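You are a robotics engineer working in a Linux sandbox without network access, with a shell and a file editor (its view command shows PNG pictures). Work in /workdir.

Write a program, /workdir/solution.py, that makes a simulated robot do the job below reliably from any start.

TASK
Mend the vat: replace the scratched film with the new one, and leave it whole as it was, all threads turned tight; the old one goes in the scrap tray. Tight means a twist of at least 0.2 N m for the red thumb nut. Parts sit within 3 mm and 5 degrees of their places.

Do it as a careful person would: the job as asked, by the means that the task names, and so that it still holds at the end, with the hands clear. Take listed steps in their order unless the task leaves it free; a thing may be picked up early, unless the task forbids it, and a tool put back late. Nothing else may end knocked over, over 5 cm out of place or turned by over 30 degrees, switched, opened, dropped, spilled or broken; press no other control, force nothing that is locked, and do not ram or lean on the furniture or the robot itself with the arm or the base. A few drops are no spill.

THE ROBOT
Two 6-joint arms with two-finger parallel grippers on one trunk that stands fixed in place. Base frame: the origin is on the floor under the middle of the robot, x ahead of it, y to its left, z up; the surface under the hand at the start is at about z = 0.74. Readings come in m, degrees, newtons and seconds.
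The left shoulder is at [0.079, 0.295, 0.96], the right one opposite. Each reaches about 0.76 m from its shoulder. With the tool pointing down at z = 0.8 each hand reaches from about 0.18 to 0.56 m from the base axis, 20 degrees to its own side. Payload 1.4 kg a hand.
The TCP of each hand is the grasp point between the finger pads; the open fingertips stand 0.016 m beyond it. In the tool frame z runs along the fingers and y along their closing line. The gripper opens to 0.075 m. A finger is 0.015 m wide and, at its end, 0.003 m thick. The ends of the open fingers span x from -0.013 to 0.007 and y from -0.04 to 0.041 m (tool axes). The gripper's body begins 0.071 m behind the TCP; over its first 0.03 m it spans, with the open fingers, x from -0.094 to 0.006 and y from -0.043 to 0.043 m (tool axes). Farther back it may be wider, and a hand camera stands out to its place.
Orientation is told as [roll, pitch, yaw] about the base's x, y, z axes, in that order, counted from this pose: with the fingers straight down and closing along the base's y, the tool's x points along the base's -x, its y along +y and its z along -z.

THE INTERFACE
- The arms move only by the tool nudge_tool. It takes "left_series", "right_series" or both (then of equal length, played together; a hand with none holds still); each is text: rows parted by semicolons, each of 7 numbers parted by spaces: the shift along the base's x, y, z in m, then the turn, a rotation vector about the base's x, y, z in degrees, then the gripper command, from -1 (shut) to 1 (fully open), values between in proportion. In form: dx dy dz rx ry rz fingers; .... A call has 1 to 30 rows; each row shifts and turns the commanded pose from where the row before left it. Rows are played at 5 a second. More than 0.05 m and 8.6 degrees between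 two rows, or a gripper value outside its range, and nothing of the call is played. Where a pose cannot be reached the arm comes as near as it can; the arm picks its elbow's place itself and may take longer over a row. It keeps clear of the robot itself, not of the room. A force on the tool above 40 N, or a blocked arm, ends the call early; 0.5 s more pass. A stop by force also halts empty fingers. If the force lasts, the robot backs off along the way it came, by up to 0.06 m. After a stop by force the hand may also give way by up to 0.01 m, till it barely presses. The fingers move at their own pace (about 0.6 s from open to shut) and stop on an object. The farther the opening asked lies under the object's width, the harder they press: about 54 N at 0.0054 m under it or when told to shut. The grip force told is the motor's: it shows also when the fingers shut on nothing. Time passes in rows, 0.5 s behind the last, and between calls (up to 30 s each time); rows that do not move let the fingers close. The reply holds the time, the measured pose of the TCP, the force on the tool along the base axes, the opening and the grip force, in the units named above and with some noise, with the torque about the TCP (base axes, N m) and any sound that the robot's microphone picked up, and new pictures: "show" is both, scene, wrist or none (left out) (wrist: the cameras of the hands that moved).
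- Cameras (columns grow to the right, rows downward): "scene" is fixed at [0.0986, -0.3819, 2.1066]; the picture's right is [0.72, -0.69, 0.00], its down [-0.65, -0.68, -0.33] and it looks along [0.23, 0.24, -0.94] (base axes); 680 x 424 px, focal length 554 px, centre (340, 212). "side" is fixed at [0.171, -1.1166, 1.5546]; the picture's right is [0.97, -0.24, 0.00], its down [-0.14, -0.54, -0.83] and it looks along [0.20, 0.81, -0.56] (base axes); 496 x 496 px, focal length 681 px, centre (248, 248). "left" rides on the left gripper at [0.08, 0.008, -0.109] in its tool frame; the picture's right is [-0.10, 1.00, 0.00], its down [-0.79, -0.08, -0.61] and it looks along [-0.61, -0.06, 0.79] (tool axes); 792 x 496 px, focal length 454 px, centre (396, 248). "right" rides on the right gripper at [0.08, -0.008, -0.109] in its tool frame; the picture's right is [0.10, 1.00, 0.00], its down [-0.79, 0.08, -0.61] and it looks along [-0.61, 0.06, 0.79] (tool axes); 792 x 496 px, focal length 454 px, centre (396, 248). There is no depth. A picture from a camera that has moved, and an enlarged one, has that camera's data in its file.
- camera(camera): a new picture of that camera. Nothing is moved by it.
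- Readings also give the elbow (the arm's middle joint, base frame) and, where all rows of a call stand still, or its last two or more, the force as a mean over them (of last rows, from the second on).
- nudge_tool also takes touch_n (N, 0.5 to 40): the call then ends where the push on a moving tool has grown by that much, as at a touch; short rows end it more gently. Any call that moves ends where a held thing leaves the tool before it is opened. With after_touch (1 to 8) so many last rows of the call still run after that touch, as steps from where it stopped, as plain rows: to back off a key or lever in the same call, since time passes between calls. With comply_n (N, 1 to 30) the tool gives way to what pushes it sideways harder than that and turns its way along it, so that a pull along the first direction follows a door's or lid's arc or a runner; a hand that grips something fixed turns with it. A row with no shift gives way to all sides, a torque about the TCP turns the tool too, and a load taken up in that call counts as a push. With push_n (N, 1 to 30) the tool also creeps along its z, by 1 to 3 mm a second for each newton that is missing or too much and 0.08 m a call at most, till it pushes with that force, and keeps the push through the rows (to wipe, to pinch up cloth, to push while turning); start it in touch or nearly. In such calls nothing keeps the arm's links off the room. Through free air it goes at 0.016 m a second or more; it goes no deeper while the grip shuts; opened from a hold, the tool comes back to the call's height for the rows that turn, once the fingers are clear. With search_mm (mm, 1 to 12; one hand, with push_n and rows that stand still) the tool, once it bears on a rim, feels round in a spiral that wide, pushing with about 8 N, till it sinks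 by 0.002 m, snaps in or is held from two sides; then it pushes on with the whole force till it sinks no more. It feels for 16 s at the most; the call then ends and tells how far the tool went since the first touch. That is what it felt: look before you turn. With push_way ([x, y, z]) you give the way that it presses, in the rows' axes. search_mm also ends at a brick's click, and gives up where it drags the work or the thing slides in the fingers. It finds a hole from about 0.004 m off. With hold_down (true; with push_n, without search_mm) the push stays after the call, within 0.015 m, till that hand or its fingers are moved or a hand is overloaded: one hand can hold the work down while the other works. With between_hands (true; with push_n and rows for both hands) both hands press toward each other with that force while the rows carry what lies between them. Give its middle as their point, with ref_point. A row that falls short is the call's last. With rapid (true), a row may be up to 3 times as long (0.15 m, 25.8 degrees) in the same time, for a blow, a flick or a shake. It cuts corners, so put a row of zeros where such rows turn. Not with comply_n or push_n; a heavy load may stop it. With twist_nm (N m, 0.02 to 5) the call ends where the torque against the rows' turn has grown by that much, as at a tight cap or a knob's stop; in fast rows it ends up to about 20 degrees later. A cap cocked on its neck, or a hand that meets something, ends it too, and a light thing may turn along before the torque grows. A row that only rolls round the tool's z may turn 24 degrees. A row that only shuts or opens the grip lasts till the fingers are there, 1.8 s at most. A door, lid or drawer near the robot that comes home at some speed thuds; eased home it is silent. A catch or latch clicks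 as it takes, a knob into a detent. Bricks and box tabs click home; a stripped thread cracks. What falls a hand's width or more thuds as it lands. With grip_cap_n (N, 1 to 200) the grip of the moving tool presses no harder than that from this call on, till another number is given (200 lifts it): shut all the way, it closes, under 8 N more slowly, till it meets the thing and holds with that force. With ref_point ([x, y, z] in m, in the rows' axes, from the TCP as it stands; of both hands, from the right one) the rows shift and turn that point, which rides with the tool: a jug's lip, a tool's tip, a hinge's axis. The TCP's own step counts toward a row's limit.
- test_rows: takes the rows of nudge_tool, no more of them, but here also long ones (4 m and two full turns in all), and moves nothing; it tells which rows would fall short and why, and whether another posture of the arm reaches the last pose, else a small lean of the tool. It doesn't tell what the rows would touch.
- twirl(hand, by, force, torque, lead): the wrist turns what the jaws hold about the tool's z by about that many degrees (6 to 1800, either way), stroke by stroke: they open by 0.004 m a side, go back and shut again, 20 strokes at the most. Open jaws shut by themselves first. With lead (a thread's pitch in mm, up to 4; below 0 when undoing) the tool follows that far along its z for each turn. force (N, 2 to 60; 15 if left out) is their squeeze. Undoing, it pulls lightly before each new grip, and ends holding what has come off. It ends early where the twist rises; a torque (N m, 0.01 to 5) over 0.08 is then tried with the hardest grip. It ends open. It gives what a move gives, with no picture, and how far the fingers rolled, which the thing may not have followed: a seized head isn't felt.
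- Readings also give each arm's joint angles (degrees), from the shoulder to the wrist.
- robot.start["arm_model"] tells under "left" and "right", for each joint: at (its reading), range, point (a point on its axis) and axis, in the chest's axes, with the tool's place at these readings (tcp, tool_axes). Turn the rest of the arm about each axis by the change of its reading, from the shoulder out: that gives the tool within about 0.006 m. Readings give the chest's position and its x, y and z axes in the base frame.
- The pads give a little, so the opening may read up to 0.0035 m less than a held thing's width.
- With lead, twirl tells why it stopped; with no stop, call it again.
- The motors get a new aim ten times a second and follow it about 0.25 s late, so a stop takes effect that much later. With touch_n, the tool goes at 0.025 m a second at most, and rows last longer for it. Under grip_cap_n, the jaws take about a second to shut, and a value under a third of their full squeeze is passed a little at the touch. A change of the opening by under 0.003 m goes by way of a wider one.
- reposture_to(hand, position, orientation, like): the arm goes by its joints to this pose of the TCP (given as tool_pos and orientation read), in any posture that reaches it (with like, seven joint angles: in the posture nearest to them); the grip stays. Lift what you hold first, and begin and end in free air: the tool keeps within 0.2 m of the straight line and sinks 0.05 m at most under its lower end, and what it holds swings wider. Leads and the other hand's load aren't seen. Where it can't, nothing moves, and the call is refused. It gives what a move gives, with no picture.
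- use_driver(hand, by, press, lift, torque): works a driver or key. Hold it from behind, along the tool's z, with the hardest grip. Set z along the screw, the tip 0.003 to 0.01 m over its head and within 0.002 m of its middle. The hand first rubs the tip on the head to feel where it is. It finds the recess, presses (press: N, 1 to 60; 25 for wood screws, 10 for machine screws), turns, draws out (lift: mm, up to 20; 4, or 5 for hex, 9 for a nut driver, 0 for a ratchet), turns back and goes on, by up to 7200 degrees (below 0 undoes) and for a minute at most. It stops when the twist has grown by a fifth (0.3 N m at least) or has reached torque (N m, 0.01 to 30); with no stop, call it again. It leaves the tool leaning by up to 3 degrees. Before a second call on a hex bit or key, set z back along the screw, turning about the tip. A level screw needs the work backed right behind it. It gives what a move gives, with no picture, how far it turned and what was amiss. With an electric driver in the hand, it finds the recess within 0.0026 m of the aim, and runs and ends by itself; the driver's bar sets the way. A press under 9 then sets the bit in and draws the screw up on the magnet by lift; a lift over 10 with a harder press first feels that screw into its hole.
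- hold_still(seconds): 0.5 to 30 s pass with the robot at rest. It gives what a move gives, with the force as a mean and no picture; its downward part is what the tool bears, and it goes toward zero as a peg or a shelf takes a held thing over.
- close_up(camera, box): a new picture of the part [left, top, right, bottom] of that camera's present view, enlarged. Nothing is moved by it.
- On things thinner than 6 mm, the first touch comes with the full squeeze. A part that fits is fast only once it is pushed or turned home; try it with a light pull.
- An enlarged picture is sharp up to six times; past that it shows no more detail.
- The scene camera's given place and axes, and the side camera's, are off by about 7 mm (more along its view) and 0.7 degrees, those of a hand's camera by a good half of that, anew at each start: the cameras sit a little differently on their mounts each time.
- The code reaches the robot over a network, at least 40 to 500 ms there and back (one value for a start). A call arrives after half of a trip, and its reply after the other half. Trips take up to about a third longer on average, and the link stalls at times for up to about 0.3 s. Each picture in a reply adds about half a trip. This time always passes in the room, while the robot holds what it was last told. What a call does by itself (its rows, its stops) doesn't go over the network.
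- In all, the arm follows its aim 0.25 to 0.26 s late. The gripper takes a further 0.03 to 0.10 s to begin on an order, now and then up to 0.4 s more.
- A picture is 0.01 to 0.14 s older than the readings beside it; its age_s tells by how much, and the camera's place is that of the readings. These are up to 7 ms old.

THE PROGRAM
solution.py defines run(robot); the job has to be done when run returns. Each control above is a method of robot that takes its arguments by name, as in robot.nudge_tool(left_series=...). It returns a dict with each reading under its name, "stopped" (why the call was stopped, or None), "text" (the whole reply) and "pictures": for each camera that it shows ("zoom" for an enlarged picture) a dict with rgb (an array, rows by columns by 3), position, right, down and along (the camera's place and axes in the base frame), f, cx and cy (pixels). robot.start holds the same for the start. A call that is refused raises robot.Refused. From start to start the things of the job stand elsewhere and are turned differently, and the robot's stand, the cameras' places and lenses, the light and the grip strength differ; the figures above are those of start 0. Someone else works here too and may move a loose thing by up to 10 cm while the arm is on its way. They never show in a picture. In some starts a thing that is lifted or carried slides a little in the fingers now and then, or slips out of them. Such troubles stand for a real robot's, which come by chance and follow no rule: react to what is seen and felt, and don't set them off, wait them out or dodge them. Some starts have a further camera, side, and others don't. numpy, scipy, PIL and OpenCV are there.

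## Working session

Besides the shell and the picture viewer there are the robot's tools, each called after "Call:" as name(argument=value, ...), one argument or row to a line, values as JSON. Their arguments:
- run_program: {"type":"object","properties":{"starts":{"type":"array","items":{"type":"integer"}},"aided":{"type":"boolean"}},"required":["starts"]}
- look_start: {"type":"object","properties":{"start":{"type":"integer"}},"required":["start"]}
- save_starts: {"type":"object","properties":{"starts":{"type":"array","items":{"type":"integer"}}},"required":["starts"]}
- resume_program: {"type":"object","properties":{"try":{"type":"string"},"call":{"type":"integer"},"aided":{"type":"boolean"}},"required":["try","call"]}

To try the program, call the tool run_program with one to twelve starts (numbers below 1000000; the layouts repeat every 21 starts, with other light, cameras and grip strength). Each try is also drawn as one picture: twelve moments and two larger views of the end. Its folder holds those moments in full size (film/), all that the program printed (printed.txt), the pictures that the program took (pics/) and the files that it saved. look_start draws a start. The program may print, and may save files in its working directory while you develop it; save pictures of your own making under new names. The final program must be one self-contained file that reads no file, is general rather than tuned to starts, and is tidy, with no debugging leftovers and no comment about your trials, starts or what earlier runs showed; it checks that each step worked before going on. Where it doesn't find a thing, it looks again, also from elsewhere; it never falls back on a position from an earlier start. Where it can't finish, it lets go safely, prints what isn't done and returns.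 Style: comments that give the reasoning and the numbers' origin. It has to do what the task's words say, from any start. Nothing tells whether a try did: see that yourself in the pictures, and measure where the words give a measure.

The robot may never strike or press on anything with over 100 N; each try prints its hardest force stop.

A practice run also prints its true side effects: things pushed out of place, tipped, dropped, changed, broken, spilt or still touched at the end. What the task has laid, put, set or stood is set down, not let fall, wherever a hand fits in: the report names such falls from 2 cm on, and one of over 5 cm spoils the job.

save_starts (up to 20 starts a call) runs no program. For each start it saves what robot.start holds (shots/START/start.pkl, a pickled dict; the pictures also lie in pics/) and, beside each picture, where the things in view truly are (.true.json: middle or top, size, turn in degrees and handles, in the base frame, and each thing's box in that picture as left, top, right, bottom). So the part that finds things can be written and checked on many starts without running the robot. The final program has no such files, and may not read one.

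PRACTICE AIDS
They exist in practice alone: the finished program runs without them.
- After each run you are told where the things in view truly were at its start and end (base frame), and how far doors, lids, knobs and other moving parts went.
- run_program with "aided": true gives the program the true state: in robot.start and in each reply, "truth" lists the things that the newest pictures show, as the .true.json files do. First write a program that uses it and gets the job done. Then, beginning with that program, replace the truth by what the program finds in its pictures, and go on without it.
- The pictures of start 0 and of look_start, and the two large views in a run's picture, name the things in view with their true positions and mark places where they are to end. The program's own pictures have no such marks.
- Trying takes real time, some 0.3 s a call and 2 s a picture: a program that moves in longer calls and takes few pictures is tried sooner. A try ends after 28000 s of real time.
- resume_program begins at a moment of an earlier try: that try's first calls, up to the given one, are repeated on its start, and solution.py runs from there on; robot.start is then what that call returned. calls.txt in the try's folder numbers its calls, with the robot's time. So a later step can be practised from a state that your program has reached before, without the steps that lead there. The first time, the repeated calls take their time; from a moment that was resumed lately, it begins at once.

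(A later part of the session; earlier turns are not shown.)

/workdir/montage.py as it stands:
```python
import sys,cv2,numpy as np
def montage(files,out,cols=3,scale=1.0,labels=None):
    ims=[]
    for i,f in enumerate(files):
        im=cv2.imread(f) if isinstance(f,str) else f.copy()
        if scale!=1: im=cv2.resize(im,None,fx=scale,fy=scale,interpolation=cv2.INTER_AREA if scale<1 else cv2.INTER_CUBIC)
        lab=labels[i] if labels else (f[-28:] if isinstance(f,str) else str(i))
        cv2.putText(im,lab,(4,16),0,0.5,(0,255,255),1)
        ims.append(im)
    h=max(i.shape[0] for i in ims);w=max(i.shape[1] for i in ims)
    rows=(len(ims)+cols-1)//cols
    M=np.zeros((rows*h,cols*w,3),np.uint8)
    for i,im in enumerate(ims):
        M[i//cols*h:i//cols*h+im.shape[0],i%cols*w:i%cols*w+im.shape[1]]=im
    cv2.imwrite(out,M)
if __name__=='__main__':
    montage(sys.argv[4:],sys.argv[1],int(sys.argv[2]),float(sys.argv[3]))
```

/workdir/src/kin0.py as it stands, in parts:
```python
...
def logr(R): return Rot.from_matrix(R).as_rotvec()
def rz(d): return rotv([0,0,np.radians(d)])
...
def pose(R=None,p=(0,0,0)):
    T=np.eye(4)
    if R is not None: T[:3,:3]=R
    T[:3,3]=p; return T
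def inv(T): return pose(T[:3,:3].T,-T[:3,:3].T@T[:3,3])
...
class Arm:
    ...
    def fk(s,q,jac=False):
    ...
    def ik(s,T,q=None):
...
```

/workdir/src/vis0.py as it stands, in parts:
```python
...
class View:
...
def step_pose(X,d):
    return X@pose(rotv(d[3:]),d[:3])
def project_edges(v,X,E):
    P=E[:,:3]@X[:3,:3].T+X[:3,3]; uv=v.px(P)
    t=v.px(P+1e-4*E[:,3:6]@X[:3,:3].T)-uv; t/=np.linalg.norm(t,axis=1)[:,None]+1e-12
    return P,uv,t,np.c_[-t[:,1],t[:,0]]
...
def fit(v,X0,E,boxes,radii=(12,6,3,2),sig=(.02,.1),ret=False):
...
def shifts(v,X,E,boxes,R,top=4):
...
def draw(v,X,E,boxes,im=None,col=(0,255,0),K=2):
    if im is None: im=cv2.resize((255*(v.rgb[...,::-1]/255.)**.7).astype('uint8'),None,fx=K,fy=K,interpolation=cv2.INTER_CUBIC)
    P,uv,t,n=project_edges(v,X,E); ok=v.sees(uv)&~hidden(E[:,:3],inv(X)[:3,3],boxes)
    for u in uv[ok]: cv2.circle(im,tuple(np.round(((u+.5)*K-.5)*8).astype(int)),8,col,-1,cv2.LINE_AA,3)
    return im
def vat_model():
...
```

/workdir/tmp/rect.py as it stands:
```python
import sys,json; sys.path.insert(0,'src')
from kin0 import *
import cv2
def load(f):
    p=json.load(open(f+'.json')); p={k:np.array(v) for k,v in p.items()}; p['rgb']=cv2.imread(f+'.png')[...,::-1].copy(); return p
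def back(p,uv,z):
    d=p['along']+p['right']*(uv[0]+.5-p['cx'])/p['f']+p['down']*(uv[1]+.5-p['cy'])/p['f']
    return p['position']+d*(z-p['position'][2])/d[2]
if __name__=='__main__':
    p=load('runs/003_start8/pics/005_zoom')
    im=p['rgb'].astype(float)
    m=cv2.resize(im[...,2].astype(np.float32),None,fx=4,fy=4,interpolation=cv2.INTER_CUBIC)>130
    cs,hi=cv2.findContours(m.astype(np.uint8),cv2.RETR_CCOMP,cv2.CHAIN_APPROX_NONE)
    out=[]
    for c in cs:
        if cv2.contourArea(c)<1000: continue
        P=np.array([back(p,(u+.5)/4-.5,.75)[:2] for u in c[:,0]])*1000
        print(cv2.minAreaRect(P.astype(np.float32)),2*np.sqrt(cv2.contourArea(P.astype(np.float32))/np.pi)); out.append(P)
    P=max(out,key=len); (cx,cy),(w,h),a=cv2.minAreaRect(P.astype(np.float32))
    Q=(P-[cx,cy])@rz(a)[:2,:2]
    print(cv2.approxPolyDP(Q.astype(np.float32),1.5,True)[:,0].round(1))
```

Call:
run_program(
  starts=[9,12,14,19],
  aided=true,
)

```text
start 9: the program ran to its end; ended at 121 s after 53 calls; force stops 0; side effects: none; picture: runs/005_start9/film.png
truly, at the start (base frame, m): vat bottom frame middle [0.418, 0.117, 0.774], turned -110.0 degrees; new film middle [0.337, 0.336, 0.745], turned -79.0 degrees; sealing ring middle [0.418, 0.117, 0.765], turned -110.0 degrees; vat wall middle [0.418, 0.117, 0.784], turned -110.0 degrees; red thumb nut middle [0.454, 0.212, 0.805], turned -110.0 degrees; red thumb nut middle [0.382, 0.021, 0.805], turned -110.0 degrees; scratched film middle [0.418, 0.117, 0.755], turned -110.0 degrees; scrap tray top [0.391, -0.204, 0.744], turned -107.0 degrees; scrap tray middle [0.391, -0.204, 0.752], turned -107.0 degrees; vat leaflet middle [0.676, 0.118, 0.873], turned -90.0 degrees
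truly, at the end (base frame, m): vat bottom frame middle [0.418, 0.117, 0.774], turned -110.0 degrees; new film middle [0.337, 0.336, 0.745], turned -79.0 degrees; sealing ring middle [0.418, 0.117, 0.765], turned -110.0 degrees; vat wall middle [0.418, 0.117, 0.784], turned -110.0 degrees; red thumb nut middle [0.454, 0.212, 0.805], turned -110.0 degrees; red thumb nut middle [0.382, 0.021, 0.805], turned -110.0 degrees; scratched film middle [0.418, 0.117, 0.755], turned -110.0 degrees; scrap tray top [0.391, -0.204, 0.744], turned -107.0 degrees; vat leaflet middle [0.676, 0.118, 0.873], turned -90.0 degrees; scrap tray middle [0.391, -0.204, 0.752], turned -107.0 degrees
0. ] [ 0.1 -0.3 -0.2] F [-0.6, 1.4, -0.5] [0.03, 0.02, -0.02] o 0.075 0.0  
17 l t 39.2 p [0.3738 0.1595 0.9084] err [0.6 0.2 2.2] [ 0.1 -0.3  0.1] F [-0.3, 0.2, 0.7] [-0.03, -0.03, 0.0] o 0.075 0.0  
19 l t 42.0 p [0.3962 0.1496 0.8878] err [-0.2  0.4  0.3] [-0.2 -0.1  0.2] F [-0.7, 0.4, 1.6] [-0.01, 0.0, 0.01] o 0.075 0.1  
21 l t 45.3 p [0.353  0.0913 0.8814] err [-0.5  1.6  1.1] [-0.4  0.1 -0.1] F [-0.2, 1.1, 0.0] [-0.02, 0.02, -0.02] o 0.075 0.1  
23 l t 49.9 p [0.4492 0.1954 0.8881] err [-0.3  0.2  0.9] [-0.1 -0.1  0.2] F [-0.2, -0.5, -0.1] [0.01, 0.0, 0.03] o 0.075 0.1  
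25 l t 55.7 p [0.383  0.0902 0.8743] err [0.7 2.5 2.4] [ 0.  -0.  -0.2] F [-1.3, 1.5, -0.1] [0.01, -0.04, 0.0] o 0.075 0.0  
27 l t 61.8 p [0.4471 0.1475 0.8756] err [-0.3  0.5  3.5] [-0.1 -0.1  0. ] F [-2.0, 0.2, -0.4] [0.04, 0.01, -0.02] o 0.075 0.0  
29 l t 67.2 p [0.3337 0.1461 0.8926] err [0.4 1.7 1.2] [-0.1  0.4 -0.1] F [0.6, -0.1, 0.2] [-0.05, 0.01, 0.02] o 0.075 0.0  
31 l t 72.5 p [0.3918 0.1261 0.88  ] err [-0.7 -0.2  1.1] [-0.2 -0.2  0.2] F [-1.3, 1.1, 0.4] [0.01, 0.0, -0.01] o 0.075 0.1  
33 l t 78.0 p [0.3851 0.1077 0.8962] err [-0.   1.3  3.2] [-0.3 -0.2 -0.1] F [-0.9, 0.6, -0.8] [0.01, -0.03, 0.0] o 0.075 0.2  
35 l t 82.0 p [0.3868 0.1873 0.8789] err [-0.9  3.   2.9] [ 0.5 -0.  -0.2] F [-0.4, -0.1, -0.1] [0.01, -0.01, 0.03] o 0.075 0.1  
37 l t 85.3 p [0.377  0.1045 0.892 ] err [1.  3.8 4.5] [ 0.1 -0.1 -0.3] F [-0.1, 1.1, -1.0] [-0.03, 0.01, 0.0] o 0.075 0.0  
39 l t 88.7 p [0.3706 0.1595 0.8697] err [-3.3  4.8  2.5] [0.7 0.3 0.1] F [-0.5, 0.3, 0.0] [0.01, -0.01, 0.03] o 0.075 0.0  
41 l t 92.7 p [0.3548 0.119  0.8739] err [-2.4  3.8  2.9] [ 0.2  0.4 -0.3] F [-0.4, 1.0, -0.8] [-0.04, 0.03, -0.03] o 0.075 0.0  
43 l t 96.4 p [0.3771 0.0963 0.9299] err [-1.8  3.2  2.9] [-0.3  0.  -0.3] F [-1.8, -0.4, -0.1] [0.01, -0.05, -0.02] o 0.075 0.1  
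45 l t 103.4 p [0.4334 0.1895 0.9112] err [-1.8  3.2  5.4] [ 0.5 -0.5  0. ] F [-1.2, 0.9, -0.9] [0.02, 0.0, 0.0] o 0.075 0.1  
47 l t 108.7 p [0.3794 0.1406 0.8763] err [-2.9  5.1  4.2] [ 0.1  0.2 -0.4] F [-1.2, 0.1, 0.4] [0.04, 0.02, -0.01] o 0.075 0.1  
49 l t 112.8 p [0.4009 0.068  0.8842] err [0.7 5.1 4.5] [-0.   0.  -0.4] F [-1.2, 0.3, -1.8] [0.0, -0.05, -0.01] o 0.075 0.0  
51 l t 117.8 p [0.3816 0.1623 0.9082] err [-0.   3.7  2.3] [ 0.4 -0.3 -0.2] F [-0.4, -0.5, -0.7] [0.0, -0.04, 0.0] o 0.075 0.0  
53 l t 121.0 p [0.3999 0.1496 0.8796] err [0.  1.7 3.1] [-0.1  0.  -0.2] F [-0.8, -0.4, -0.8] [0.0, -0.02, -0.02] o 0.075 0.0

start 12: the program ran to its end; ended at 130 s after 53 calls; force stops 0; side effects: none; picture: runs/005_start12/film.png
truly, at the start (base frame, m): vat bottom frame middle [0.4, 0.135, 0.774], turned -129.0 degrees; new film middle [0.358, 0.355, 0.745], turned -94.0 degrees; sealing ring middle [0.4, 0.135, 0.765], turned -129.0 degrees; vat wall middle [0.4, 0.135, 0.784], turned -129.0 degrees; red thumb nut middle [0.464, 0.215, 0.805], turned -129.0 degrees; red thumb nut middle [0.336, 0.056, 0.805], turned -129.0 degrees; scratched film middle [0.4, 0.135, 0.755], turned -129.0 degrees; scrap tray top [0.366, -0.203, 0.744], turned -63.0 degrees; scrap tray middle [0.366, -0.203, 0.752], turned -63.0 degrees; vat leaflet middle [0.725, 0.153, 0.873], turned -93.0 degrees
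truly, at the end (base frame, m): vat bottom frame middle [0.4, 0.135, 0.774], turned -129.0 degrees; new film middle [0.358, 0.355, 0.745], turned -94.0 degrees; sealing ring middle [0.4, 0.135, 0.765], turned -129.0 degrees; vat wall middle [0.4, 0.135, 0.784], turned -129.0 degrees; red thumb nut middle [0.464, 0.215, 0.805], turned -129.0 degrees; red thumb nut middle [0.336, 0.056, 0.805], turned -129.0 degrees; scratched film middle [0.4, 0.135, 0.755], turned -129.0 degrees; scrap tray top [0.366, -0.203, 0.744], turned -63.0 degrees; scrap tray middle [0.366, -0.203, 0.752], turned -63.0 degrees; vat leaflet middle [0.725, 0.153, 0.873], turned -93.0 degrees
 F [-0.2, 1.1, -0.2] [0.01, 0.0, 0.03] o 0.0751 0.0  
17 l t 41.9 p [0.3557 0.1755 0.9051] err [ 0.5 -1.8 -1.1] [ 0.  -0.3  0.1] F [1.1, -1.5, 0.3] [0.01, 0.02, -0.01] o 0.0751 0.1  
19 l t 45.0 p [0.3755 0.1677 0.8876] err [-2.9  0.5  0.1] [0.1 0.1 0.2] F [-1.7, -0.1, -1.0] [0.0, 0.01, 0.0] o 0.0751 0.1  
21 l t 48.6 p [0.3353 0.1075 0.8812] err [-0.2 -0.2  0.9] [-0.3  0.4 -0.1] F [0.2, -0.4, 0.3] [-0.03, 0.02, -0.02] o 0.0751 0.0  
23 l t 53.5 p [0.43   0.2112 0.8891] err [-1.5 -2.   1.9] [-0.1 -0.2  0. ] F [-0.3, 0.2, -0.5] [-0.07, 0.01, -0.02] o 0.0751 0.2  
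25 l t 59.5 p [0.3649 0.1069 0.8732] err [0.6 1.2 1.3] [-0.1 -0.5 -0.2] F [-0.3, 1.1, 0.0] [0.01, -0.02, -0.03] o 0.0751 0.0  
27 l t 66.0 p [0.4283 0.1628 0.8753] err [-1.1 -2.2  3.2] [-0.3 -0.2  0.3] F [-1.5, 0.6, -0.7] [0.0, -0.02, 0.03] o 0.0751 0.1  
29 l t 71.9 p [0.3148 0.1604 0.8937] err [-0.5 -2.   2.3] [ 0.   0.4 -0.5] F [0.6, -0.1, -0.2] [0.01, -0.02, -0.01] o 0.0751 0.1  
31 l t 75.9 p [0.3742 0.0713 0.9192] err [0.9 1.4 2.4] [ 0.1 -0.2 -0. ] F [-0.5, 0.8, -0.5] [-0.01, -0.01, -0.02] o 0.0751 0.3  
33 l t 82.0 p [0.3713 0.1443 0.8826] err [-3.2  0.   3.7] [ 0.2  0.  -0. ] F [-0.4, 0.6, 0.4] [-0.02, 0.04, 0.0] o 0.0751 0.0  
35 l t 87.8 p [0.3666 0.1243 0.8973] err [-0.5 -0.1  4.3] [ 0.  -0.4  0. ] F [-1.1, -0.1, -0.4] [-0.02, -0.02, 0.0] o 0.0751 0.0  
37 l t 92.1 p [0.3699 0.2026 0.881 ] err [0.2 0.3 5. ] [ 0.2 -0.5  0.3] F [-0.1, -0.1, -1.1] [0.0, 0.01, 0.0] o 0.0751 0.0  
39 l t 95.9 p [0.3583 0.1195 0.8922] err [0.3 0.8 4.7] [ 0.1 -0.4  0. ] F [-1.1, 1.4, -0.1] [0.02, -0.02, -0.01] o 0.0751 0.0  
41 l t 99.7 p [0.3558 0.1712 0.8735] err [-0.1 -1.5  6.3] [ 0.1 -0.3  0.1] F [0.4, -0.5, 0.9] [-0.01, 0.01, 0.01] o 0.0751 0.0  
43 l t 103.8 p [0.3394 0.1321 0.8777] err [ 0.2 -1.1  6.7] [-0.1  0.  -0.4] F [0.4, 0.1, 0.3] [0.0, 0.0, 0.01] o 0.0751 0.0  
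45 l t 107.9 p [0.3933 0.1322 0.8734] err [-1.4 -3.7  6.1] [-0.1 -0.3  0.1] F [-0.7, 0.2, 0.0] [0.04, -0.02, 0.02] o 0.0751 0.1  
47 l t 112.8 p [0.36   0.1105 0.932 ] err [-0.9 -0.6  5. ] [-0.3  0.2 -0.2] F [-0.3, 0.5, -0.2] [-0.03, 0.0, 0.0] o 0.0751 0.0  
49 l t 120.0 p [0.4162 0.2036 0.9106] err [-1.  -0.7  4.8] [ 0.1 -0.4  0. ] F [-1.3, 0.3, 0.4] [-0.02, 0.03, 0.03] o 0.0751 0.0  
51 l t 125.5 p [0.361  0.1528 0.8771] err [-3.3 -0.7  5. ] [ 0.5  0.2 -0.1] F [-1.6, 1.0, 0.2] [-0.03, -0.02, 0.01] o 0.0751 0.0  
53 l t 129.8 p [0.3816 0.0814 0.8845] err [-0.6  0.5  4.8] [ 0.  -0.2 -0.5] F [-1.5, 1.2, -0.7] [0.0, 0.0, 0.01] o 0.0751 0.1

start 14: the program ran to its end; ended at 124 s after 53 calls; force stops 0; side effects: none; picture: runs/005_start14/film.png
truly, at the start (base frame, m): vat bottom frame middle [0.409, 0.141, 0.774], turned -92.0 degrees; new film middle [0.281, 0.365, 0.745], turned -75.0 degrees; sealing ring middle [0.409, 0.141, 0.765], turned -92.0 degrees; vat wall middle [0.409, 0.141, 0.784], turned -92.0 degrees; red thumb nut middle [0.412, 0.243, 0.805], turned -92.0 degrees; red thumb nut middle [0.406, 0.039, 0.805], turned -92.0 degrees; scratched film middle [0.409, 0.141, 0.755], turned -92.0 degrees; scrap tray top [0.372, -0.195, 0.744], turned -69.0 degrees; scrap tray middle [0.372, -0.195, 0.752], turned -69.0 degrees; vat leaflet middle [0.659, 0.166, 0.873], turned -80.0 degrees
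truly, at the end (base frame, m): vat bottom frame middle [0.409, 0.141, 0.774], turned -92.0 degrees; new film middle [0.281, 0.365, 0.745], turned -75.0 degrees; sealing ring middle [0.409, 0.141, 0.765], turned -92.0 degrees; vat wall middle [0.409, 0.141, 0.784], turned -92.0 degrees; red thumb nut middle [0.412, 0.243, 0.805], turned -92.0 degrees; red thumb nut middle [0.406, 0.039, 0.805], turned -92.0 degrees; scratched film middle [0.409, 0.141, 0.755], turned -92.0 degrees; scrap tray top [0.372, -0.195, 0.744], turned -69.0 degrees; vat leaflet middle [0.659, 0.166, 0.873], turned -80.0 degrees; scrap tray middle [0.372, -0.195, 0.752], turned -69.0 degrees
.2 -0.2] F [-0.4, 0.5, -0.6] [-0.04, 0.0, -0.01] o 0.0751 0.0  
17 l t 40.0 p [0.363  0.1831 0.9024] err [-1.2 -0.2 -3.8] [0.5 0.5 0. ] F [0.9, 1.2, -0.8] [0.0, -0.01, -0.04] o 0.0751 0.0  
19 l t 43.0 p [0.3859 0.1749 0.8891] err [-1.5  1.7  1.6] [ 0.  -0.2  0.1] F [0.0, -0.5, 0.4] [0.0, -0.02, 0.02] o 0.0751 0.0  
21 l t 46.2 p [0.3412 0.1139 0.8797] err [-3.3  0.2 -0.6] [-0.3  0.2 -0.2] F [-0.8, 1.5, -0.8] [-0.01, 0.04, -0.01] o 0.0751 0.1  
23 l t 50.9 p [0.4403 0.2173 0.8856] err [-0.2 -1.9 -1.6] [-0.2 -0.3  0.1] F [-1.1, 0.1, 0.1] [-0.01, 0.02, -0.02] o 0.0751 0.1  
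25 l t 56.6 p [0.3744 0.115  0.8734] err [1.1 3.3 1.5] [ 0.1 -0.1 -0.1] F [-1.1, 0.3, -0.2] [0.01, -0.01, -0.01] o 0.0751 0.0  
27 l t 62.9 p [0.4359 0.1696 0.8737] err [-2.5 -1.4  1.6] [-0.3  0.   0.3] F [-1.1, 0.6, 0.0] [-0.02, 0.0, 0.03] o 0.0751 0.1  
29 l t 68.7 p [0.3273 0.1684 0.8914] err [3. 0. 0.] [ 0.3  0.3 -0.1] F [0.4, -0.5, 0.2] [0.03, 0.03, 0.01] o 0.0751 0.0  
31 l t 72.3 p [0.3823 0.0802 0.9193] err [-0.   4.3  2.5] [-0.1 -0.2 -0.2] F [-1.2, 1.1, -0.3] [0.03, 0.01, -0.03] o 0.0751 0.1  
33 l t 78.3 p [0.3834 0.1517 0.8832] err [-0.1  1.4  4.3] [-0.   0.1  0.1] F [-0.7, 1.2, 0.1] [-0.04, 0.0, -0.02] o 0.0751 0.1  
35 l t 83.8 p [0.3775 0.1314 0.8967] err [1.4 1.  3.7] [-0.  -0.2 -0.3] F [-1.1, 0.5, 0.7] [-0.04, -0.01, 0.03] o 0.0751 0.0  
37 l t 88.0 p [0.381  0.211  0.8787] err [2.3 2.7 2.7] [ 0.3 -0.   0.1] F [-1.3, 0.3, 0.3] [0.02, -0.03, 0.05] o 0.0751 0.1  
39 l t 91.5 p [0.369  0.126  0.8916] err [2.  1.3 4.1] [ 0.  -0.2 -0.2] F [-0.5, 0.2, -0.9] [-0.01, 0.01, -0.02] o 0.0751 0.0  
41 l t 94.9 p [0.367  0.179  0.8739] err [2.1 0.3 6.7] [ 0.3 -0.4  0. ] F [0.1, 0.4, 0.3] [-0.03, 0.01, 0.04] o 0.0751 0.0  
43 l t 98.8 p [0.3494 0.1386 0.876 ] err [ 1.2 -0.6  5. ] [-0.1 -0.1 -0.1] F [0.3, -0.4, 0.8] [0.0, -0.02, 0.04] o 0.0751 0.1  
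45 l t 102.4 p [0.4045 0.1426 0.8729] err [0.8 0.7 5.6] [-0.3 -0.2 -0.2] F [-0.9, 0.2, 0.3] [0.01, -0.03, 0.03] o 0.0751 0.1  
47 l t 107.2 p [0.372  0.1202 0.9316] err [2.1 3.1 4.6] [-0.3 -0.1 -0.2] F [-1.8, 0.3, 0.5] [-0.03, -0.05, 0.01] o 0.0751 0.0  
49 l t 114.2 p [0.4254 0.2124 0.9102] err [-0.8  2.1  4.4] [ 0.2 -0.4  0.2] F [-1.5, -0.1, -0.6] [-0.01, -0.01, -0.02] o 0.0751 0.1  
51 l t 119.5 p [0.3701 0.1592 0.8774] err [-3.2 -0.3  5.3] [ 0.3  0.3 -0.1] F [-0.8, 0.8, 0.6] [0.0, -0.03, 0.02] o 0.0751 0.0  
53 l t 123.6 p [0.3924 0.0869 0.8846] err [ 1.2 -0.   4.9] [-0.   0.  -0.3] F [-0.7, 1.5, 0.0] [-0.01, -0.02, -0.01] o 0.0751 0.0

start 19: the program ran to its end; ended at 132 s after 53 calls; force stops 0; side effects: none; picture: runs/005_start19/film.png
truly, at the start (base frame, m): vat bottom frame middle [0.392, 0.133, 0.774], turned -115.0 degrees; new film middle [0.312, 0.347, 0.745], turned -84.0 degrees; sealing ring middle [0.392, 0.133, 0.765], turned -115.0 degrees; vat wall middle [0.392, 0.133, 0.784], turned -115.0 degrees; red thumb nut middle [0.434, 0.225, 0.805], turned -115.0 degrees; red thumb nut middle [0.349, 0.04, 0.805], turned -115.0 degrees; scratched film middle [0.392, 0.133, 0.755], turned -115.0 degrees; scrap tray top [0.36, -0.186, 0.744], turned -86.0 degrees; scrap tray middle [0.36, -0.186, 0.752], turned -86.0 degrees; vat leaflet middle [0.667, 0.181, 0.873], turned -95.0 degrees
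truly, at the end (base frame, m): vat bottom frame middle [0.392, 0.133, 0.774], turned -115.0 degrees; new film middle [0.312, 0.347, 0.745], turned -84.0 degrees; sealing ring middle [0.392, 0.133, 0.765], turned -115.0 degrees; vat wall middle [0.392, 0.133, 0.784], turned -115.0 degrees; red thumb nut middle [0.434, 0.225, 0.805], turned -115.0 degrees; red thumb nut middle [0.349, 0.04, 0.805], turned -115.0 degrees; scratched film middle [0.392, 0.133, 0.755], turned -115.0 degrees; scrap tray top [0.36, -0.186, 0.744], turned -86.0 degrees; scrap tray middle [0.36, -0.186, 0.752], turned -86.0 degrees; vat leaflet middle [0.667, 0.181, 0.873], turned -95.0 degrees
-0.5, 0.9, 0.1] [0.0, -0.03, 0.01] o 0.075 0.1  
17 l t 42.6 p [0.348  0.1732 0.9054] err [ 0.8 -2.1 -0.8] [ 0.  -0.3 -0.1] F [1.7, -2.5, 0.5] [-0.01, -0.04, -0.01] o 0.075 0.0  
19 l t 45.8 p [0.368  0.1657 0.8876] err [-2.4  0.5  0.1] [0.2 0.4 0.3] F [-1.0, 0.4, 0.6] [-0.01, 0.03, -0.01] o 0.075 0.1  
21 l t 49.4 p [0.3272 0.1051 0.8805] err [-0.3 -0.6  0.2] [-0.2  0.4 -0.4] F [-0.5, 0.3, 0.4] [0.01, -0.02, 0.02] o 0.075 0.1  
23 l t 54.5 p [0.4213 0.2096 0.8884] err [-2.2 -1.6  1.2] [-0.4 -0.1  0.1] F [-1.2, 0.6, -0.8] [-0.02, 0.01, -0.01] o 0.075 0.1  
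25 l t 60.5 p [0.3553 0.1044 0.8746] err [-1.   0.7  2.7] [ 0.1 -0.2 -0.1] F [-0.1, 1.1, 0.2] [-0.02, -0.01, -0.02] o 0.075 0.1  
27 l t 66.9 p [0.4199 0.1616 0.8746] err [-1.5 -1.4  2.5] [-0.1 -0.4 -0. ] F [-1.0, 0.8, 0.1] [0.0, -0.02, -0.01] o 0.075 0.0  
29 l t 73.0 p [0.3069 0.1593 0.8937] err [-0.4 -1.1  2.3] [-0.1  0.2 -0.5] F [1.3, 0.3, -0.6] [-0.06, 0.0, -0.02] o 0.075 0.0  
31 l t 77.0 p [0.3647 0.0679 0.9196] err [-0.6 -0.   2.8] [-0.2 -0.1 -0.3] F [-1.3, 0.5, -0.8] [-0.03, 0.01, -0.03] o 0.075 0.1  
33 l t 83.2 p [0.363  0.1409 0.8819] err [-3.5 -1.4  3. ] [-0.1  0.1  0. ] F [-0.9, -0.3, -0.3] [0.0, 0.03, 0.01] o 0.075 0.1  
35 l t 88.8 p [0.3569 0.1227 0.8977] err [-2.2  0.3  4.7] [-0.  -0.  -0.3] F [-0.4, 0.7, -0.2] [-0.01, -0.04, -0.02] o 0.075 0.0  
37 l t 93.4 p [0.3621 0.1999 0.8821] err [ 0.4 -0.4  6.1] [ 0.1 -0.6  0.1] F [-0.5, 0.6, 0.0] [0.01, -0.01, 0.02] o 0.075 0.1  
39 l t 97.2 p [0.3479 0.1181 0.8914] err [-2.1  1.4  3.9] [-0.  -0.1 -0.4] F [-0.6, 0.9, 0.6] [0.01, 0.0, -0.03] o 0.075 0.1  
41 l t 100.9 p [0.3458 0.1699 0.871 ] err [-2.1 -0.8  3.8] [ 0.3 -0.1  0.1] F [-0.1, -0.8, 0.3] [0.04, 0.04, -0.02] o 0.075 0.0  
43 l t 105.3 p [0.3298 0.131  0.8769] err [-1.4 -0.2  5.9] [ 0.1 -0.4 -0.3] F [0.1, 0.0, 0.3] [0.0, 0.03, -0.05] o 0.075 0.1  
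45 l t 109.4 p [0.3827 0.1332 0.8721] err [-4.  -0.7  4.8] [-0.  -0.4  0.1] F [-0.8, -0.3, 0.4] [-0.01, 0.0, -0.03] o 0.075 0.0  
47 l t 114.5 p [0.3493 0.1098 0.9309] err [-3.6  0.7  3.9] [-0.1  0.1 -0.5] F [0.0, 0.5, -0.2] [0.02, 0.01, -0.01] o 0.075 0.1  
49 l t 121.7 p [0.4069 0.2029 0.9109] err [-2.3  0.6  5.1] [ 0.2 -0.3  0. ] F [-0.6, -0.4, -0.7] [0.01, -0.02, 0.02] o 0.075 0.1  
51 l t 127.1 p [0.3557 0.1506 0.8784] err [-0.6 -0.9  6.3] [ 0.3 -0.5 -0.5] F [0.0, -0.3, -0.3] [0.04, 0.01, -0.02] o 0.075 0.0  
53 l t 131.4 p [0.3732 0.0798 0.8847] err [-1.   0.9  5. ] [ 0.2  0.1 -0.3] F [-0.8, 0.2, -0.9] [-0.03, -0.01, 0.0] o 0.075 0.1
```

```bash
cd /workdir; ls runs
```

```text
003_start8
004_start8
005_start12
005_start14
005_start19
005_start9
```

```bash
cd /workdir; grep -h "reach" runs/005_start9/printed.txt | cut -c100-330 | head -3; cat > tmp/a.py <<'E'
import sys,glob; sys.path[:0]=['src','tmp','.']
from rect import *
exec(open('src/vis0.py').read())
mask=np.zeros((496,792),np.uint8)
cv2.fillPoly(mask,[np.array([(270,203),(284,235),(282,484),(398,484),(398,430),(540,418),(508,200),(516,182),(560,240),(705,355),(772,445),(750,496),(110,496),(54,432),(100,370),(240,250)])],1)
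mask=cv2.dilate(mask,np.ones((31,31)))>0
for st in (9,12,14,19):
    OBS=[]
    t=[x for x in json.load(open(f'shots/{st}/pics/000_scene.true.json'))['things'] if x['name']=='red thumb nut']
    a,b=np.array(t[0]['centre']),np.array(t[1]['centre']); c=(a+b)/2;c[2]=.74
    O=pose(rz(np.degrees(np.arctan2(*(b-a)[1::-1]))),c)
    E,B=vat_model()
    for f in sorted(glob.glob(f'runs/005_start{st}/pics/*left.png'))[1:]:
        k=int(f.split('/')[-1][:3]); v=View(load(f[:-4]),mask)
        X,sc,C=max((fit(v,Y,E,B,(8,4,3,2,2)) for Y in shifts(v,inv(v.T)@O,E,B,80,6)),key=lambda r:r[1])
        OBS.append((k,'vat',v.T,X,C,O,sc))
    print(st,np.round([o[-1] for o in OBS],2))
    pickle.dump(OBS,open(f'tmp/obs{st}.pkl','wb'))
E
python3 tmp/a.py
cat > tmp/b.py <<'E'
import sys,glob; sys.path[:0]=['src','tmp','.']
from rect import *
exec(open('src/vis0.py').read())
from scipy.optimize import least_squares
np.set_printoptions(precision=2,suppress=True,linewidth=170)
MNT=pose(Rot.from_matrix([[-0.0975,-0.7870,-0.6092],[0.99523,-0.0771,-0.0597],[0,-0.61215,0.79075]]).as_matrix(),[.08,.0079,-.109])
def grav(L,q):
    T,Jm=L.fk(q,True); c=T@[-.0445,0,-.13,1]
    return Jm[2]+np.cross(Jm[3:].T,c[:3]-T[:3,3])[:,2]
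for st in (9,12,14,19):
    s=pickle.load(open(f'shots/{st}/start.pkl','rb')); L=Arm(s,'left')
    OBS=[o for o in pickle.load(open(f'tmp/obs{st}.pkl','rb')) if o[-1]>.42]
    Q=[L.ik(o[2]@inv(MNT))[0] for o in OBS]
    G=[grav(L,q) for q in Q]; qm=np.mean(Q,0)
    def res(x,raw=False):
        out=[]
        for o,q,g in zip(OBS,Q,G):
            T=L.fk(q+x[:6]+x[18:24]*g+x[24:30]*(q-qm))@step_pose(MNT,x[6:12])
            O=step_pose(o[5],x[12:18]); D=T@o[3]
            out.append(np.r_[(D[:3,3]-O[:3,3])*1000,np.degrees(logr(D[:3,:3]@O[:3,:3].T))])
        out=np.array(out)
        if raw: return out
        return np.r_[(out/[.5,.5,.5,.15,.15,.15]).ravel(),x/S]
    for name,gs,cs,os_,gn in (('off',1e-6,1,1,1e-6),('grav',.1,1,1,1e-6),('grav+cam',.1,10,1,1e-6),('grav+obj',.1,1,20,1e-6),('all',.1,10,20,.02)):
        S=np.r_[[.05]*6,np.repeat([.004,.007],3)*cs,np.array([.0005,.0005,.0003,.0005,.0005,.005])*os_,[gs]*6,[gn]*6]
        r=least_squares(res,np.zeros(30),x_scale=S,loss='soft_l1',f_scale=2); x=r.x
        print(st,name,'%.0f'%r.cost,res(x,True).std(0))
        if name in('grav+obj','all'): print('   q',np.degrees(x[:6]),'cam',x[6:9]*1000,np.degrees(x[9:12]),'obj',OBS[0][5][:3,:3]@x[12:15]*1000,np.degrees(x[15:18]),'g',np.degrees(x[18:24]),'gain%',x[24:]*100)
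E
python3 tmp/b.py
```

```text
9 [0.62 0.53 0.54 0.56 0.61 0.6  0.57 0.61 0.48 0.53 0.53 0.51 0.51 0.57
 0.48 0.55 0.54 0.55 0.51 0.49 0.48 0.55 0.61 0.55 0.59 0.57]
12 [0.64 0.59 0.48 0.48 0.61 0.53 0.56 0.61 0.58 0.58 0.52 0.5  0.47 0.54
 0.57 0.45 0.48 0.56 0.5  0.49 0.49 0.54 0.5  0.6  0.61 0.5 ]
14 [0.55 0.49 0.49 0.57 0.64 0.57 0.59 0.56 0.52 0.52 0.48 0.62 0.54 0.59
 0.51 0.56 0.56 0.58 0.55 0.6  0.51 0.52 0.63 0.55 0.63 0.49]
19 [0.58 0.37 0.45 0.51 0.57 0.52 0.53 0.56 0.55 0.48 0.37 0.48 0.47 0.5
 0.47 0.36 0.59 0.42 0.57 0.42 0.45 0.36 0.43 0.53 0.52 0.46]
9 off 319 [0.86 1.03 1.45 0.36 0.72 0.25]
9 grav 299 [0.87 1.01 1.31 0.36 0.69 0.24]
9 grav+cam 294 [0.87 1.01 1.31 0.36 0.69 0.24]
9 grav+obj 259 [0.86 1.03 1.28 0.36 0.66 0.23]
   q [ 0.63  0.06  0.22 -2.76  0.47 -2.58] cam [ -1.9    4.49 -10.41] [0.24 0.04 0.14] obj [10.87 -1.84 -2.5 ] [ 0.21 -0.46 -0.28] g [ -0.    -0.52   1.66 -12.01  -6.59   0.06] gain% [-0. -0.  0. -0. -0.  0.]
9 all 244 [0.86 1.   1.3  0.36 0.65 0.18]
   q [ 0.64 -0.63  0.04 -2.17  0.47 -0.91] cam [  1.84   4.28 -10.48] [ 0.23 -0.98  1.46] obj [ 8.78 -0.85 -2.3 ] [-0.19 -0.41 -0.29] g [ 0.   -2.64  2.03 -6.74 -0.06  0.05] gain% [ 0.01 -0.41 -0.15 -1.07 -1.01  0.27]
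12 off 362 [0.9  0.73 1.21 0.56 0.64 0.29]
12 grav 312 [0.91 0.76 1.07 0.56 0.54 0.29]
12 grav+cam 310 [0.91 0.76 1.07 0.56 0.54 0.29]
12 grav+obj 292 [0.83 0.64 1.11 0.57 0.52 0.28]
   q [ 0.06 -0.05  1.8   1.07  0.3  -0.22] cam [-0.84 -3.11 -1.72] [ 0.12 -0.55 -0.36] obj [-5.02 -2.15 -0.64] [-0.1  -0.59 -0.15] g [  0.     0.2    7.2  -20.37 -10.75   0.14] gain% [-0. -0. -0. -0. -0.  0.]
12 all 273 [0.76 0.58 1.14 0.57 0.5  0.24]
   q [-0.12  0.51  0.37  2.26  0.31 -0.06] cam [-0.75 -2.66 -2.8 ] [ 0.06 -0.57 -0.28] obj [-6.47 -0.03  4.43] [-0.42 -0.66  0.09] g [-0.    2.39  3.89 -4.91 -0.25  0.02] gain% [-0.7   0.34 -1.51 -3.51 -1.44  0.11]
14 off 269 [0.66 0.6  1.06 0.49 0.56 0.18]
14 grav 249 [0.62 0.59 1.06 0.45 0.54 0.18]
14 grav+cam 249 [0.62 0.59 1.06 0.45 0.54 0.18]
14 grav+obj 222 [0.66 0.61 0.98 0.43 0.53 0.16]
   q [ 0.4  -0.31 -0.44 -2.31 -1.93 -0.25] cam [0.67 1.15 3.29] [0.13 0.25 0.18] obj [  5.65 -11.47  -2.72] [ 0.68 -0.71 -0.97] g [-0.    0.68 -5.25 -6.56 -3.15  0.04] gain% [-0. -0. -0.  0. -0.  0.]
14 all 218 [0.66 0.57 0.98 0.43 0.52 0.16]
   q [ 0.36 -0.41  0.06 -2.67 -1.94 -0.09] cam [0.99 1.6  2.54] [0.11 0.15 0.32] obj [  5.36 -11.03  -4.23] [ 0.6  -0.68 -0.94] g [-0.   -0.18 -4.22 -7.79 -0.38 -0.06] gain% [-0.45 -1.13 -0.65 -0.17 -0.42  0.04]
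19 off 396 [1.09 0.97 1.59 0.77 0.85 0.28]
19 grav 387 [1.12 0.94 1.57 0.76 0.86 0.28]
19 grav+cam 386 [1.12 0.94 1.57 0.77 0.86 0.28]
19 grav+obj 343 [1.02 0.99 1.58 0.74 0.86 0.28]
   q [-0.34 -0.31 -0.27 -2.56 -2.99  3.08] cam [-2.2  -0.77 -0.8 ] [ 0.05 -0.17 -0.14] obj [12.85 -8.66  0.94] [ 0.19 -0.36 -0.54] g [ -0.     0.35   0.04 -10.79  -5.62   0.1 ] gain% [-0. -0.  0. -0. -0.  0.]
19 all 331 [0.98 1.   1.59 0.73 0.86 0.25]
   q [-0.39 -0.97 -1.43 -0.81 -2.96  1.09] cam [-6.56 -2.26  1.6 ] [ 0.05  1.05 -1.71] obj [10.07 -6.45  1.87] [-0.58 -0.28 -0.49] g [ 0.   -1.87 -0.11 -0.81 -0.5   0.1 ] gain% [ 0.41  0.37  0.   -2.6  -1.7   0.21]
```

```bash
cd /workdir; cat > tmp/c.py <<'E'
src=open('tmp/b.py').read().split('for st in')[0]; exec(src)
def lever(L,q,c):
    T,Jm=L.fk(q,True); c=T@np.r_[c,1]
    return Jm[2]+np.cross(Jm[3:].T,c[:3]-T[:3,3])[:,2]
im=np.full((4*200,6*300,3),255,np.uint8)
for row,st in enumerate((9,12,14,19)):
    s=pickle.load(open(f'shots/{st}/start.pkl','rb')); L=Arm(s,'left')
    OBS=[o for o in pickle.load(open(f'tmp/obs{st}.pkl','rb')) if o[-1]>.42]
    Q=[L.ik(o[2]@inv(MNT))[0] for o in OBS]
    G=np.array([lever(L,q,[-.04,0,-.12]) for q in Q]); qm=np.mean(Q,0)
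    JI=[L.fk(q,True) for q in Q]
    SD=np.radians([.1,.1,.1,.6,.6,.3])
    def res(x,raw=False):
        out=[];dq=[]
        for o,q,g,(T0,Jm) in zip(OBS,Q,G,JI):
            T=L.fk(q+x[:6]); M=step_pose(o[5],x[12:18])@inv(step_pose(MNT,x[6:12])@o[3])
            e=np.r_[M[:3,3]-T[:3,3],logr(M[:3,:3]@T[:3,:3].T)]
            C=Jm@np.diag(SD**2)@Jm.T+np.diag(np.repeat([.0002,.001],3)**2)
            out.append(np.linalg.solve(np.linalg.cholesky(C),e)); dq.append(np.diag(SD**2)@Jm.T@np.linalg.solve(C,e))
        if raw: return np.array(dq)
        return np.r_[np.ravel(out),x/S]
    S=np.r_[[.05]*6,np.repeat([.004,.007],3),[.02,.02,.02,.0005,.0005,.005]]
    r=least_squares(res,np.zeros(18),x_scale=S,loss='soft_l1',f_scale=2); x=r.x
    print(st,r.cost,'q',np.degrees(x[:6]),'cam',x[6:9]*1000,np.degrees(x[9:12]),'obj',OBS[0][5][:3,:3]@x[12:15]*1000)
    dq=np.degrees(res(x,True)); print(dq.std(0))
    for j in range(6):
        gx=G[:,j] if 0<j else np.array(Q)[:,j]
        cv2.rectangle(im,(j*300,row*200),(j*300+299,row*200+199),(0,0,0))
        cv2.putText(im,'%.3f..%.3f'%(gx.min(),gx.max()),(j*300+5,row*200+14),0,.45,(0,0,0))
        for a,b in zip(gx,dq[:,j]): cv2.circle(im,(int(j*300+10+280*(a-gx.min())/np.ptp(gx)),int(row*200+100-b*(60 if j>2 else 300))),3,(200,0,0),-1)
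cv2.imwrite('tmp/m1.png',im)
E
python3 tmp/c.py
```

```text
9 311.23434802376755 q [ 0.08  0.67 -0.87 -2.18  0.83 -2.74] cam [ -1.64   3.98 -10.22] [0.18 0.02 0.14] obj [13.49  3.8  -2.77]
[0.28 0.32 0.39 0.43 0.49 0.47]
12 499.70966579940597 q [ 0.28 -0.06 -1.28  2.08  0.83  0.27] cam [-1.09 -4.29 -0.95] [ 0.18 -0.51 -0.34] obj [-1.76 -2.19  3.19]
[0.42 0.3  0.44 0.59 0.52 0.6 ]
14 419.897017539322 q [-0.75  0.2   0.95 -1.99 -1.62 -0.34] cam [0.71 0.   4.24] [-0.36  0.3   0.26] obj [ 5.15 -0.81 -8.84]
[0.35 0.26 0.45 0.48 0.66 0.4 ]
19 543.9236733462259 q [-1.12 -0.8  -0.41 -2.23 -2.61  2.9 ] cam [-2.25  0.34 -2.81] [ 0.45 -0.31 -0.24] obj [14.17 -1.36  5.11]
[0.49 0.43 0.63 0.66 0.8  0.69]
```

View /workdir/tmp/m1.png

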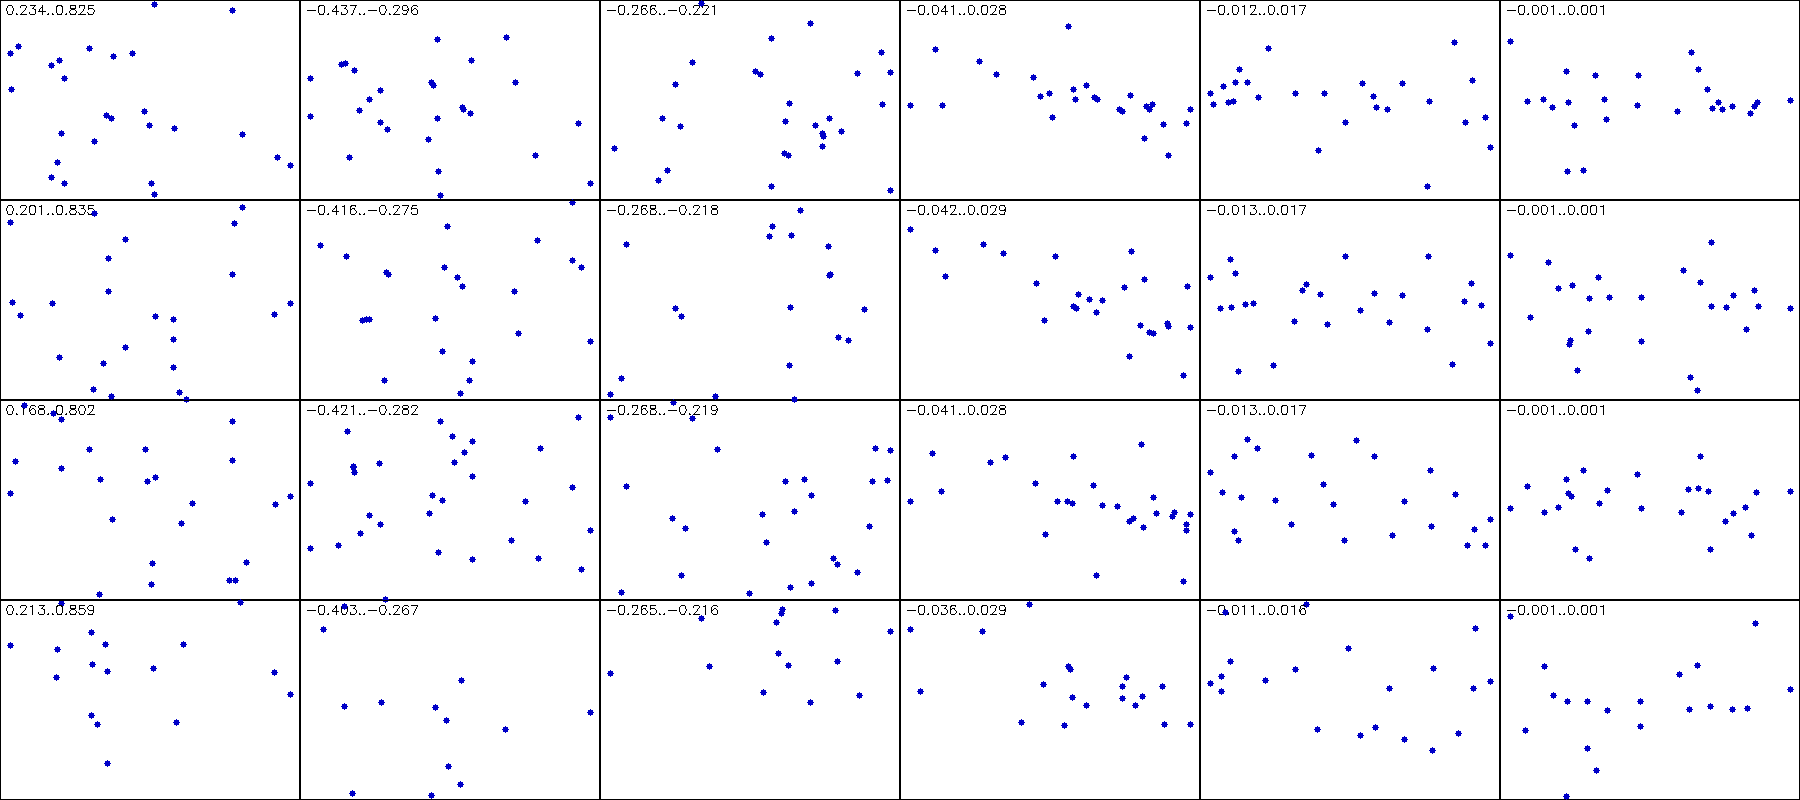

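```bash
cd /workdir; cat > tmp/d.py <<'E'
exec(open('tmp/a.py').read().split('for st in')[0])
np.set_printoptions(precision=2,suppress=True,linewidth=170)
rng=np.random.default_rng(0)
E,B=vat_model(); ALL=[]
for st in (9,12,14,19):
    OBS=pickle.load(open(f'tmp/obs{st}.pkl','rb')); N=[];ch=[]
    for k,nm,T,X,C,O,sc in OBS:
        v=View(load(f'runs/005_start{st}/pics/{k:03d}_left'),mask)
        best=fit(v,X,E,B,(3,2,2),ret=True)
        for i in range(5):
            r=fit(v,step_pose(best[0],rng.normal(0,1,6)*np.repeat([.001,.015],3)),E,B,(6,4,3,3,2,2),ret=True)
            if r[1]>best[1]: best=r
        N.append((k,nm,T,best[0],best[2],O,best[1])); ch.append(np.degrees(np.linalg.norm(logr(X[:3,:3].T@best[0][:3,:3]))))
        ALL.append(best[3:])
    print(st,np.round([o[-1] for o in N],2),np.array(ch))
    pickle.dump(N,open(f'tmp/obs{st}.pkl','wb'))
e,r,w,g=[np.concatenate([a[i] for a in ALL]) for i in range(4)]
for grp in range(14):
    for nm,m in (('long',(np.abs(e[:,3])>.9)&(np.abs(e[:,1])>.03)),('short',(np.abs(e[:,4])>.9)&(np.abs(e[:,0])<.09)),('tabside',(np.abs(e[:,3])>.9)&(np.abs(e[:,1])<.03)),('tabend',(np.abs(e[:,4])>.9)&(np.abs(e[:,0])>.09))):
        m=m&(e[:,6]==grp)
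        if m.sum()<20 or grp>11: continue
        ax=1 if nm in('long','tabside') else 0
        A=np.c_[g[m,ax]*np.sign(e[m,ax]),g[m,2]]; W=w[m]
        print(grp,nm,m.sum(),'w %.2f'%W.mean(),'out,up mm',np.linalg.solve(A.T@(A*W[:,None]),A.T@(W*r[m]))*1000)
E
python3 tmp/d.py; python3 tmp/b.py | grep -A1 'off\|grav+obj'
```

```text
9 [0.62 0.53 0.55 0.56 0.61 0.6  0.57 0.61 0.48 0.53 0.53 0.51 0.53 0.57 0.48 0.55 0.56 0.55 0.51 0.49 0.48 0.55 0.61 0.55 0.59 0.59] [0.   0.04 0.03 0.01 0.   0.   0.   0.   0.   0.   0.   0.07 0.56 0.   0.   0.01 0.68 0.03 0.   0.   0.01 0.01 0.   0.   0.01 0.38]
12 [0.64 0.59 0.48 0.48 0.61 0.53 0.56 0.61 0.58 0.58 0.52 0.5  0.48 0.54 0.57 0.45 0.48 0.56 0.49 0.49 0.49 0.54 0.5  0.6  0.61 0.5 ] [0.   0.   0.   0.01 0.01 0.01 0.   0.01 0.01 0.   0.   0.94 0.74 0.01 0.01 0.01 0.52 0.01 0.02 0.01 0.01 0.01 0.01 0.01 0.   0.01]
14 [0.55 0.49 0.52 0.57 0.64 0.57 0.59 0.56 0.52 0.52 0.48 0.62 0.54 0.59 0.51 0.56 0.56 0.58 0.55 0.6  0.51 0.52 0.63 0.55 0.63 0.49] [0.05 0.1  2.32 0.01 0.01 0.   0.   0.   0.84 0.01 0.   0.   0.01 0.   0.41 1.6  0.   0.   0.09 0.   0.   0.01 0.01 0.01 0.04 0.  ]
19 [0.58 0.45 0.46 0.51 0.57 0.52 0.53 0.56 0.57 0.48 0.39 0.49 0.47 0.5  0.48 0.48 0.59 0.44 0.58 0.42 0.45 0.37 0.48 0.53 0.52 0.46] [0.   1.64 0.01 0.03 0.   0.01 0.03 0.03 1.14 0.   0.43 0.06 0.01 0.01 0.99 2.68 0.   0.74 1.4  0.01 0.37 4.34 2.48 0.1  0.   0.01]
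0 long 3416 w 0.88 out,up mm [-0.04 -0.14]
0 short 633 w 0.68 out,up mm [-0.01 -0.07]
0 tabside 453 w 0.68 out,up mm [-0.05 -0.1 ]
0 tabend 114 w 0.65 out,up mm [-0.06 -0.32]
1 long 3475 w 0.84 out,up mm [ 0.03 -0.35]
1 short 730 w 0.75 out,up mm [ 0.05 -0.26]
1 tabside 519 w 0.67 out,up mm [-0.02 -0.32]
1 tabend 128 w 0.72 out,up mm [-0.02 -0.49]
2 long 3517 w 0.76 out,up mm [0.04 0.21]
2 short 848 w 0.79 out,up mm [0.04 0.35]
2 tabside 620 w 0.65 out,up mm [0.01 0.25]
2 tabend 147 w 0.80 out,up mm [-0.06  0.01]
3 long 3548 w 0.78 out,up mm [0.04 0.41]
3 short 963 w 0.65 out,up mm [0.04 0.45]
3 tabside 791 w 0.44 out,up mm [-0.09  0.01]
3 tabend 428 w 0.52 out,up mm [ 0.01 -0.4 ]
4 long 9113 w 0.54 out,up mm [-0.02 -0.08]
4 short 4441 w 0.47 out,up mm [ 0.01 -0.27]
4 tabside 1956 w 0.54 out,up mm [-0.1  -0.12]
4 tabend 551 w 0.54 out,up mm [ 0.02 -0.3 ]
5 long 5509 w 0.77 out,up mm [ 0.02 -0.14]
5 short 3722 w 0.73 out,up mm [ 0.04 -0.11]
6 long 5501 w 0.62 out,up mm [-0.01  0.17]
6 short 3766 w 0.51 out,up mm [-0.02  0.36]
7 long 8595 w 0.14 out,up mm [ 0.04 -0.02]
7 short 5292 w 0.12 out,up mm [0.03 0.06]
8 long 8703 w 0.47 out,up mm [0.05 0.1 ]
8 short 5434 w 0.38 out,up mm [-0.    0.14]
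11 tabside 1223 w 0.64 out,up mm [0.06 0.19]
11 tabend 179 w 0.71 out,up mm [-0.01  0.13]
9 off 317 [0.91 1.13 1.48 0.31 0.72 0.25]
9 grav 301 [0.92 1.11 1.35 0.32 0.69 0.25]
--
9 grav+obj 260 [0.89 1.13 1.33 0.31 0.66 0.24]
   q [ 0.67 -0.04  0.15 -2.92  0.46 -2.71] cam [ -1.9    4.47 -10.52] [0.23 0.05 0.15] obj [10.78 -2.12 -2.35] [ 0.24 -0.48 -0.44] g [ 0.   -0.5   0.62 -9.88 -5.92  0.07] gain% [-0. -0.  0. -0. -0.  0.]
--
12 off 367 [0.92 0.75 1.24 0.54 0.69 0.29]
12 grav 321 [0.92 0.76 1.09 0.54 0.61 0.29]
--
12 grav+obj 301 [0.83 0.64 1.13 0.54 0.59 0.28]
   q [-0.48 -0.43  2.06  1.07  0.31 -0.23] cam [-0.66 -3.01 -1.97] [ 0.09 -0.58 -0.38] obj [-3.42  1.04  0.55] [ 0.04 -0.58  0.38] g [ -0.    -0.33   7.83 -20.48  -9.03   0.16] gain% [-0.  0. -0. -0. -0.  0.]
--
14 off 325 [0.73 0.56 1.09 0.73 0.68 0.17]
14 grav 295 [0.65 0.56 1.1  0.65 0.65 0.18]
--
14 grav+obj 271 [0.7  0.56 1.04 0.64 0.64 0.17]
   q [ 1.11 -1.26 -0.53 -2.26 -1.96 -0.28] cam [0.7  0.46 3.35] [0.01 0.25 0.18] obj [  3.32 -15.88  -0.89] [ 0.97 -0.8  -1.69] g [-0.   -0.63 -6.5  -6.88 -6.24  0.1 ] gain% [-0. -0. -0.  0. -0.  0.]
--
19 off 430 [1.1  0.98 1.98 0.68 0.88 0.27]
19 grav 424 [1.09 0.97 1.95 0.68 0.88 0.27]
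--
19 grav+obj 375 [0.99 1.01 1.93 0.65 0.89 0.28]
   q [ 0.6  -0.49 -0.48 -2.54 -3.02  3.29] cam [-2.6   0.23 -1.6 ] [ 0.16 -0.11 -0.09] obj [  9.45 -14.3    2.04] [ 0.11 -0.33 -1.27] g [ 0.   -0.16 -0.89 -7.84 -2.29  0.13] gain% [-0. -0.  0. -0. -0.  0.]
```

```bash
cd /workdir; cat > tmp/d.py <<'E'
exec(open('tmp/a.py').read().split('for st in')[0])
from montage import montage
np.set_printoptions(precision=2,suppress=True,linewidth=170)
E,B=vat_model(); ims=[]
for st,i in ((14,2),(14,15),(19,21),(12,11)):
    k,nm,T,X,C,O,sc=pickle.load(open(f'tmp/obs{st}.pkl','rb'))[i]
    v=View(load(f'runs/005_start{st}/pics/{k:03d}_left'),mask)
    im=draw(v,X,E,B); uv=project_edges(v,X,E)[1]*2; a=np.maximum(uv.min(0).astype(int)-10,0);b=uv.max(0).astype(int)+10
    ims.append(im[a[1]:b[1],a[0]:b[0]])
montage(ims,'tmp/m1.jpg',2,1)
E
python3 tmp/d.py
```

```text
(no output)
```

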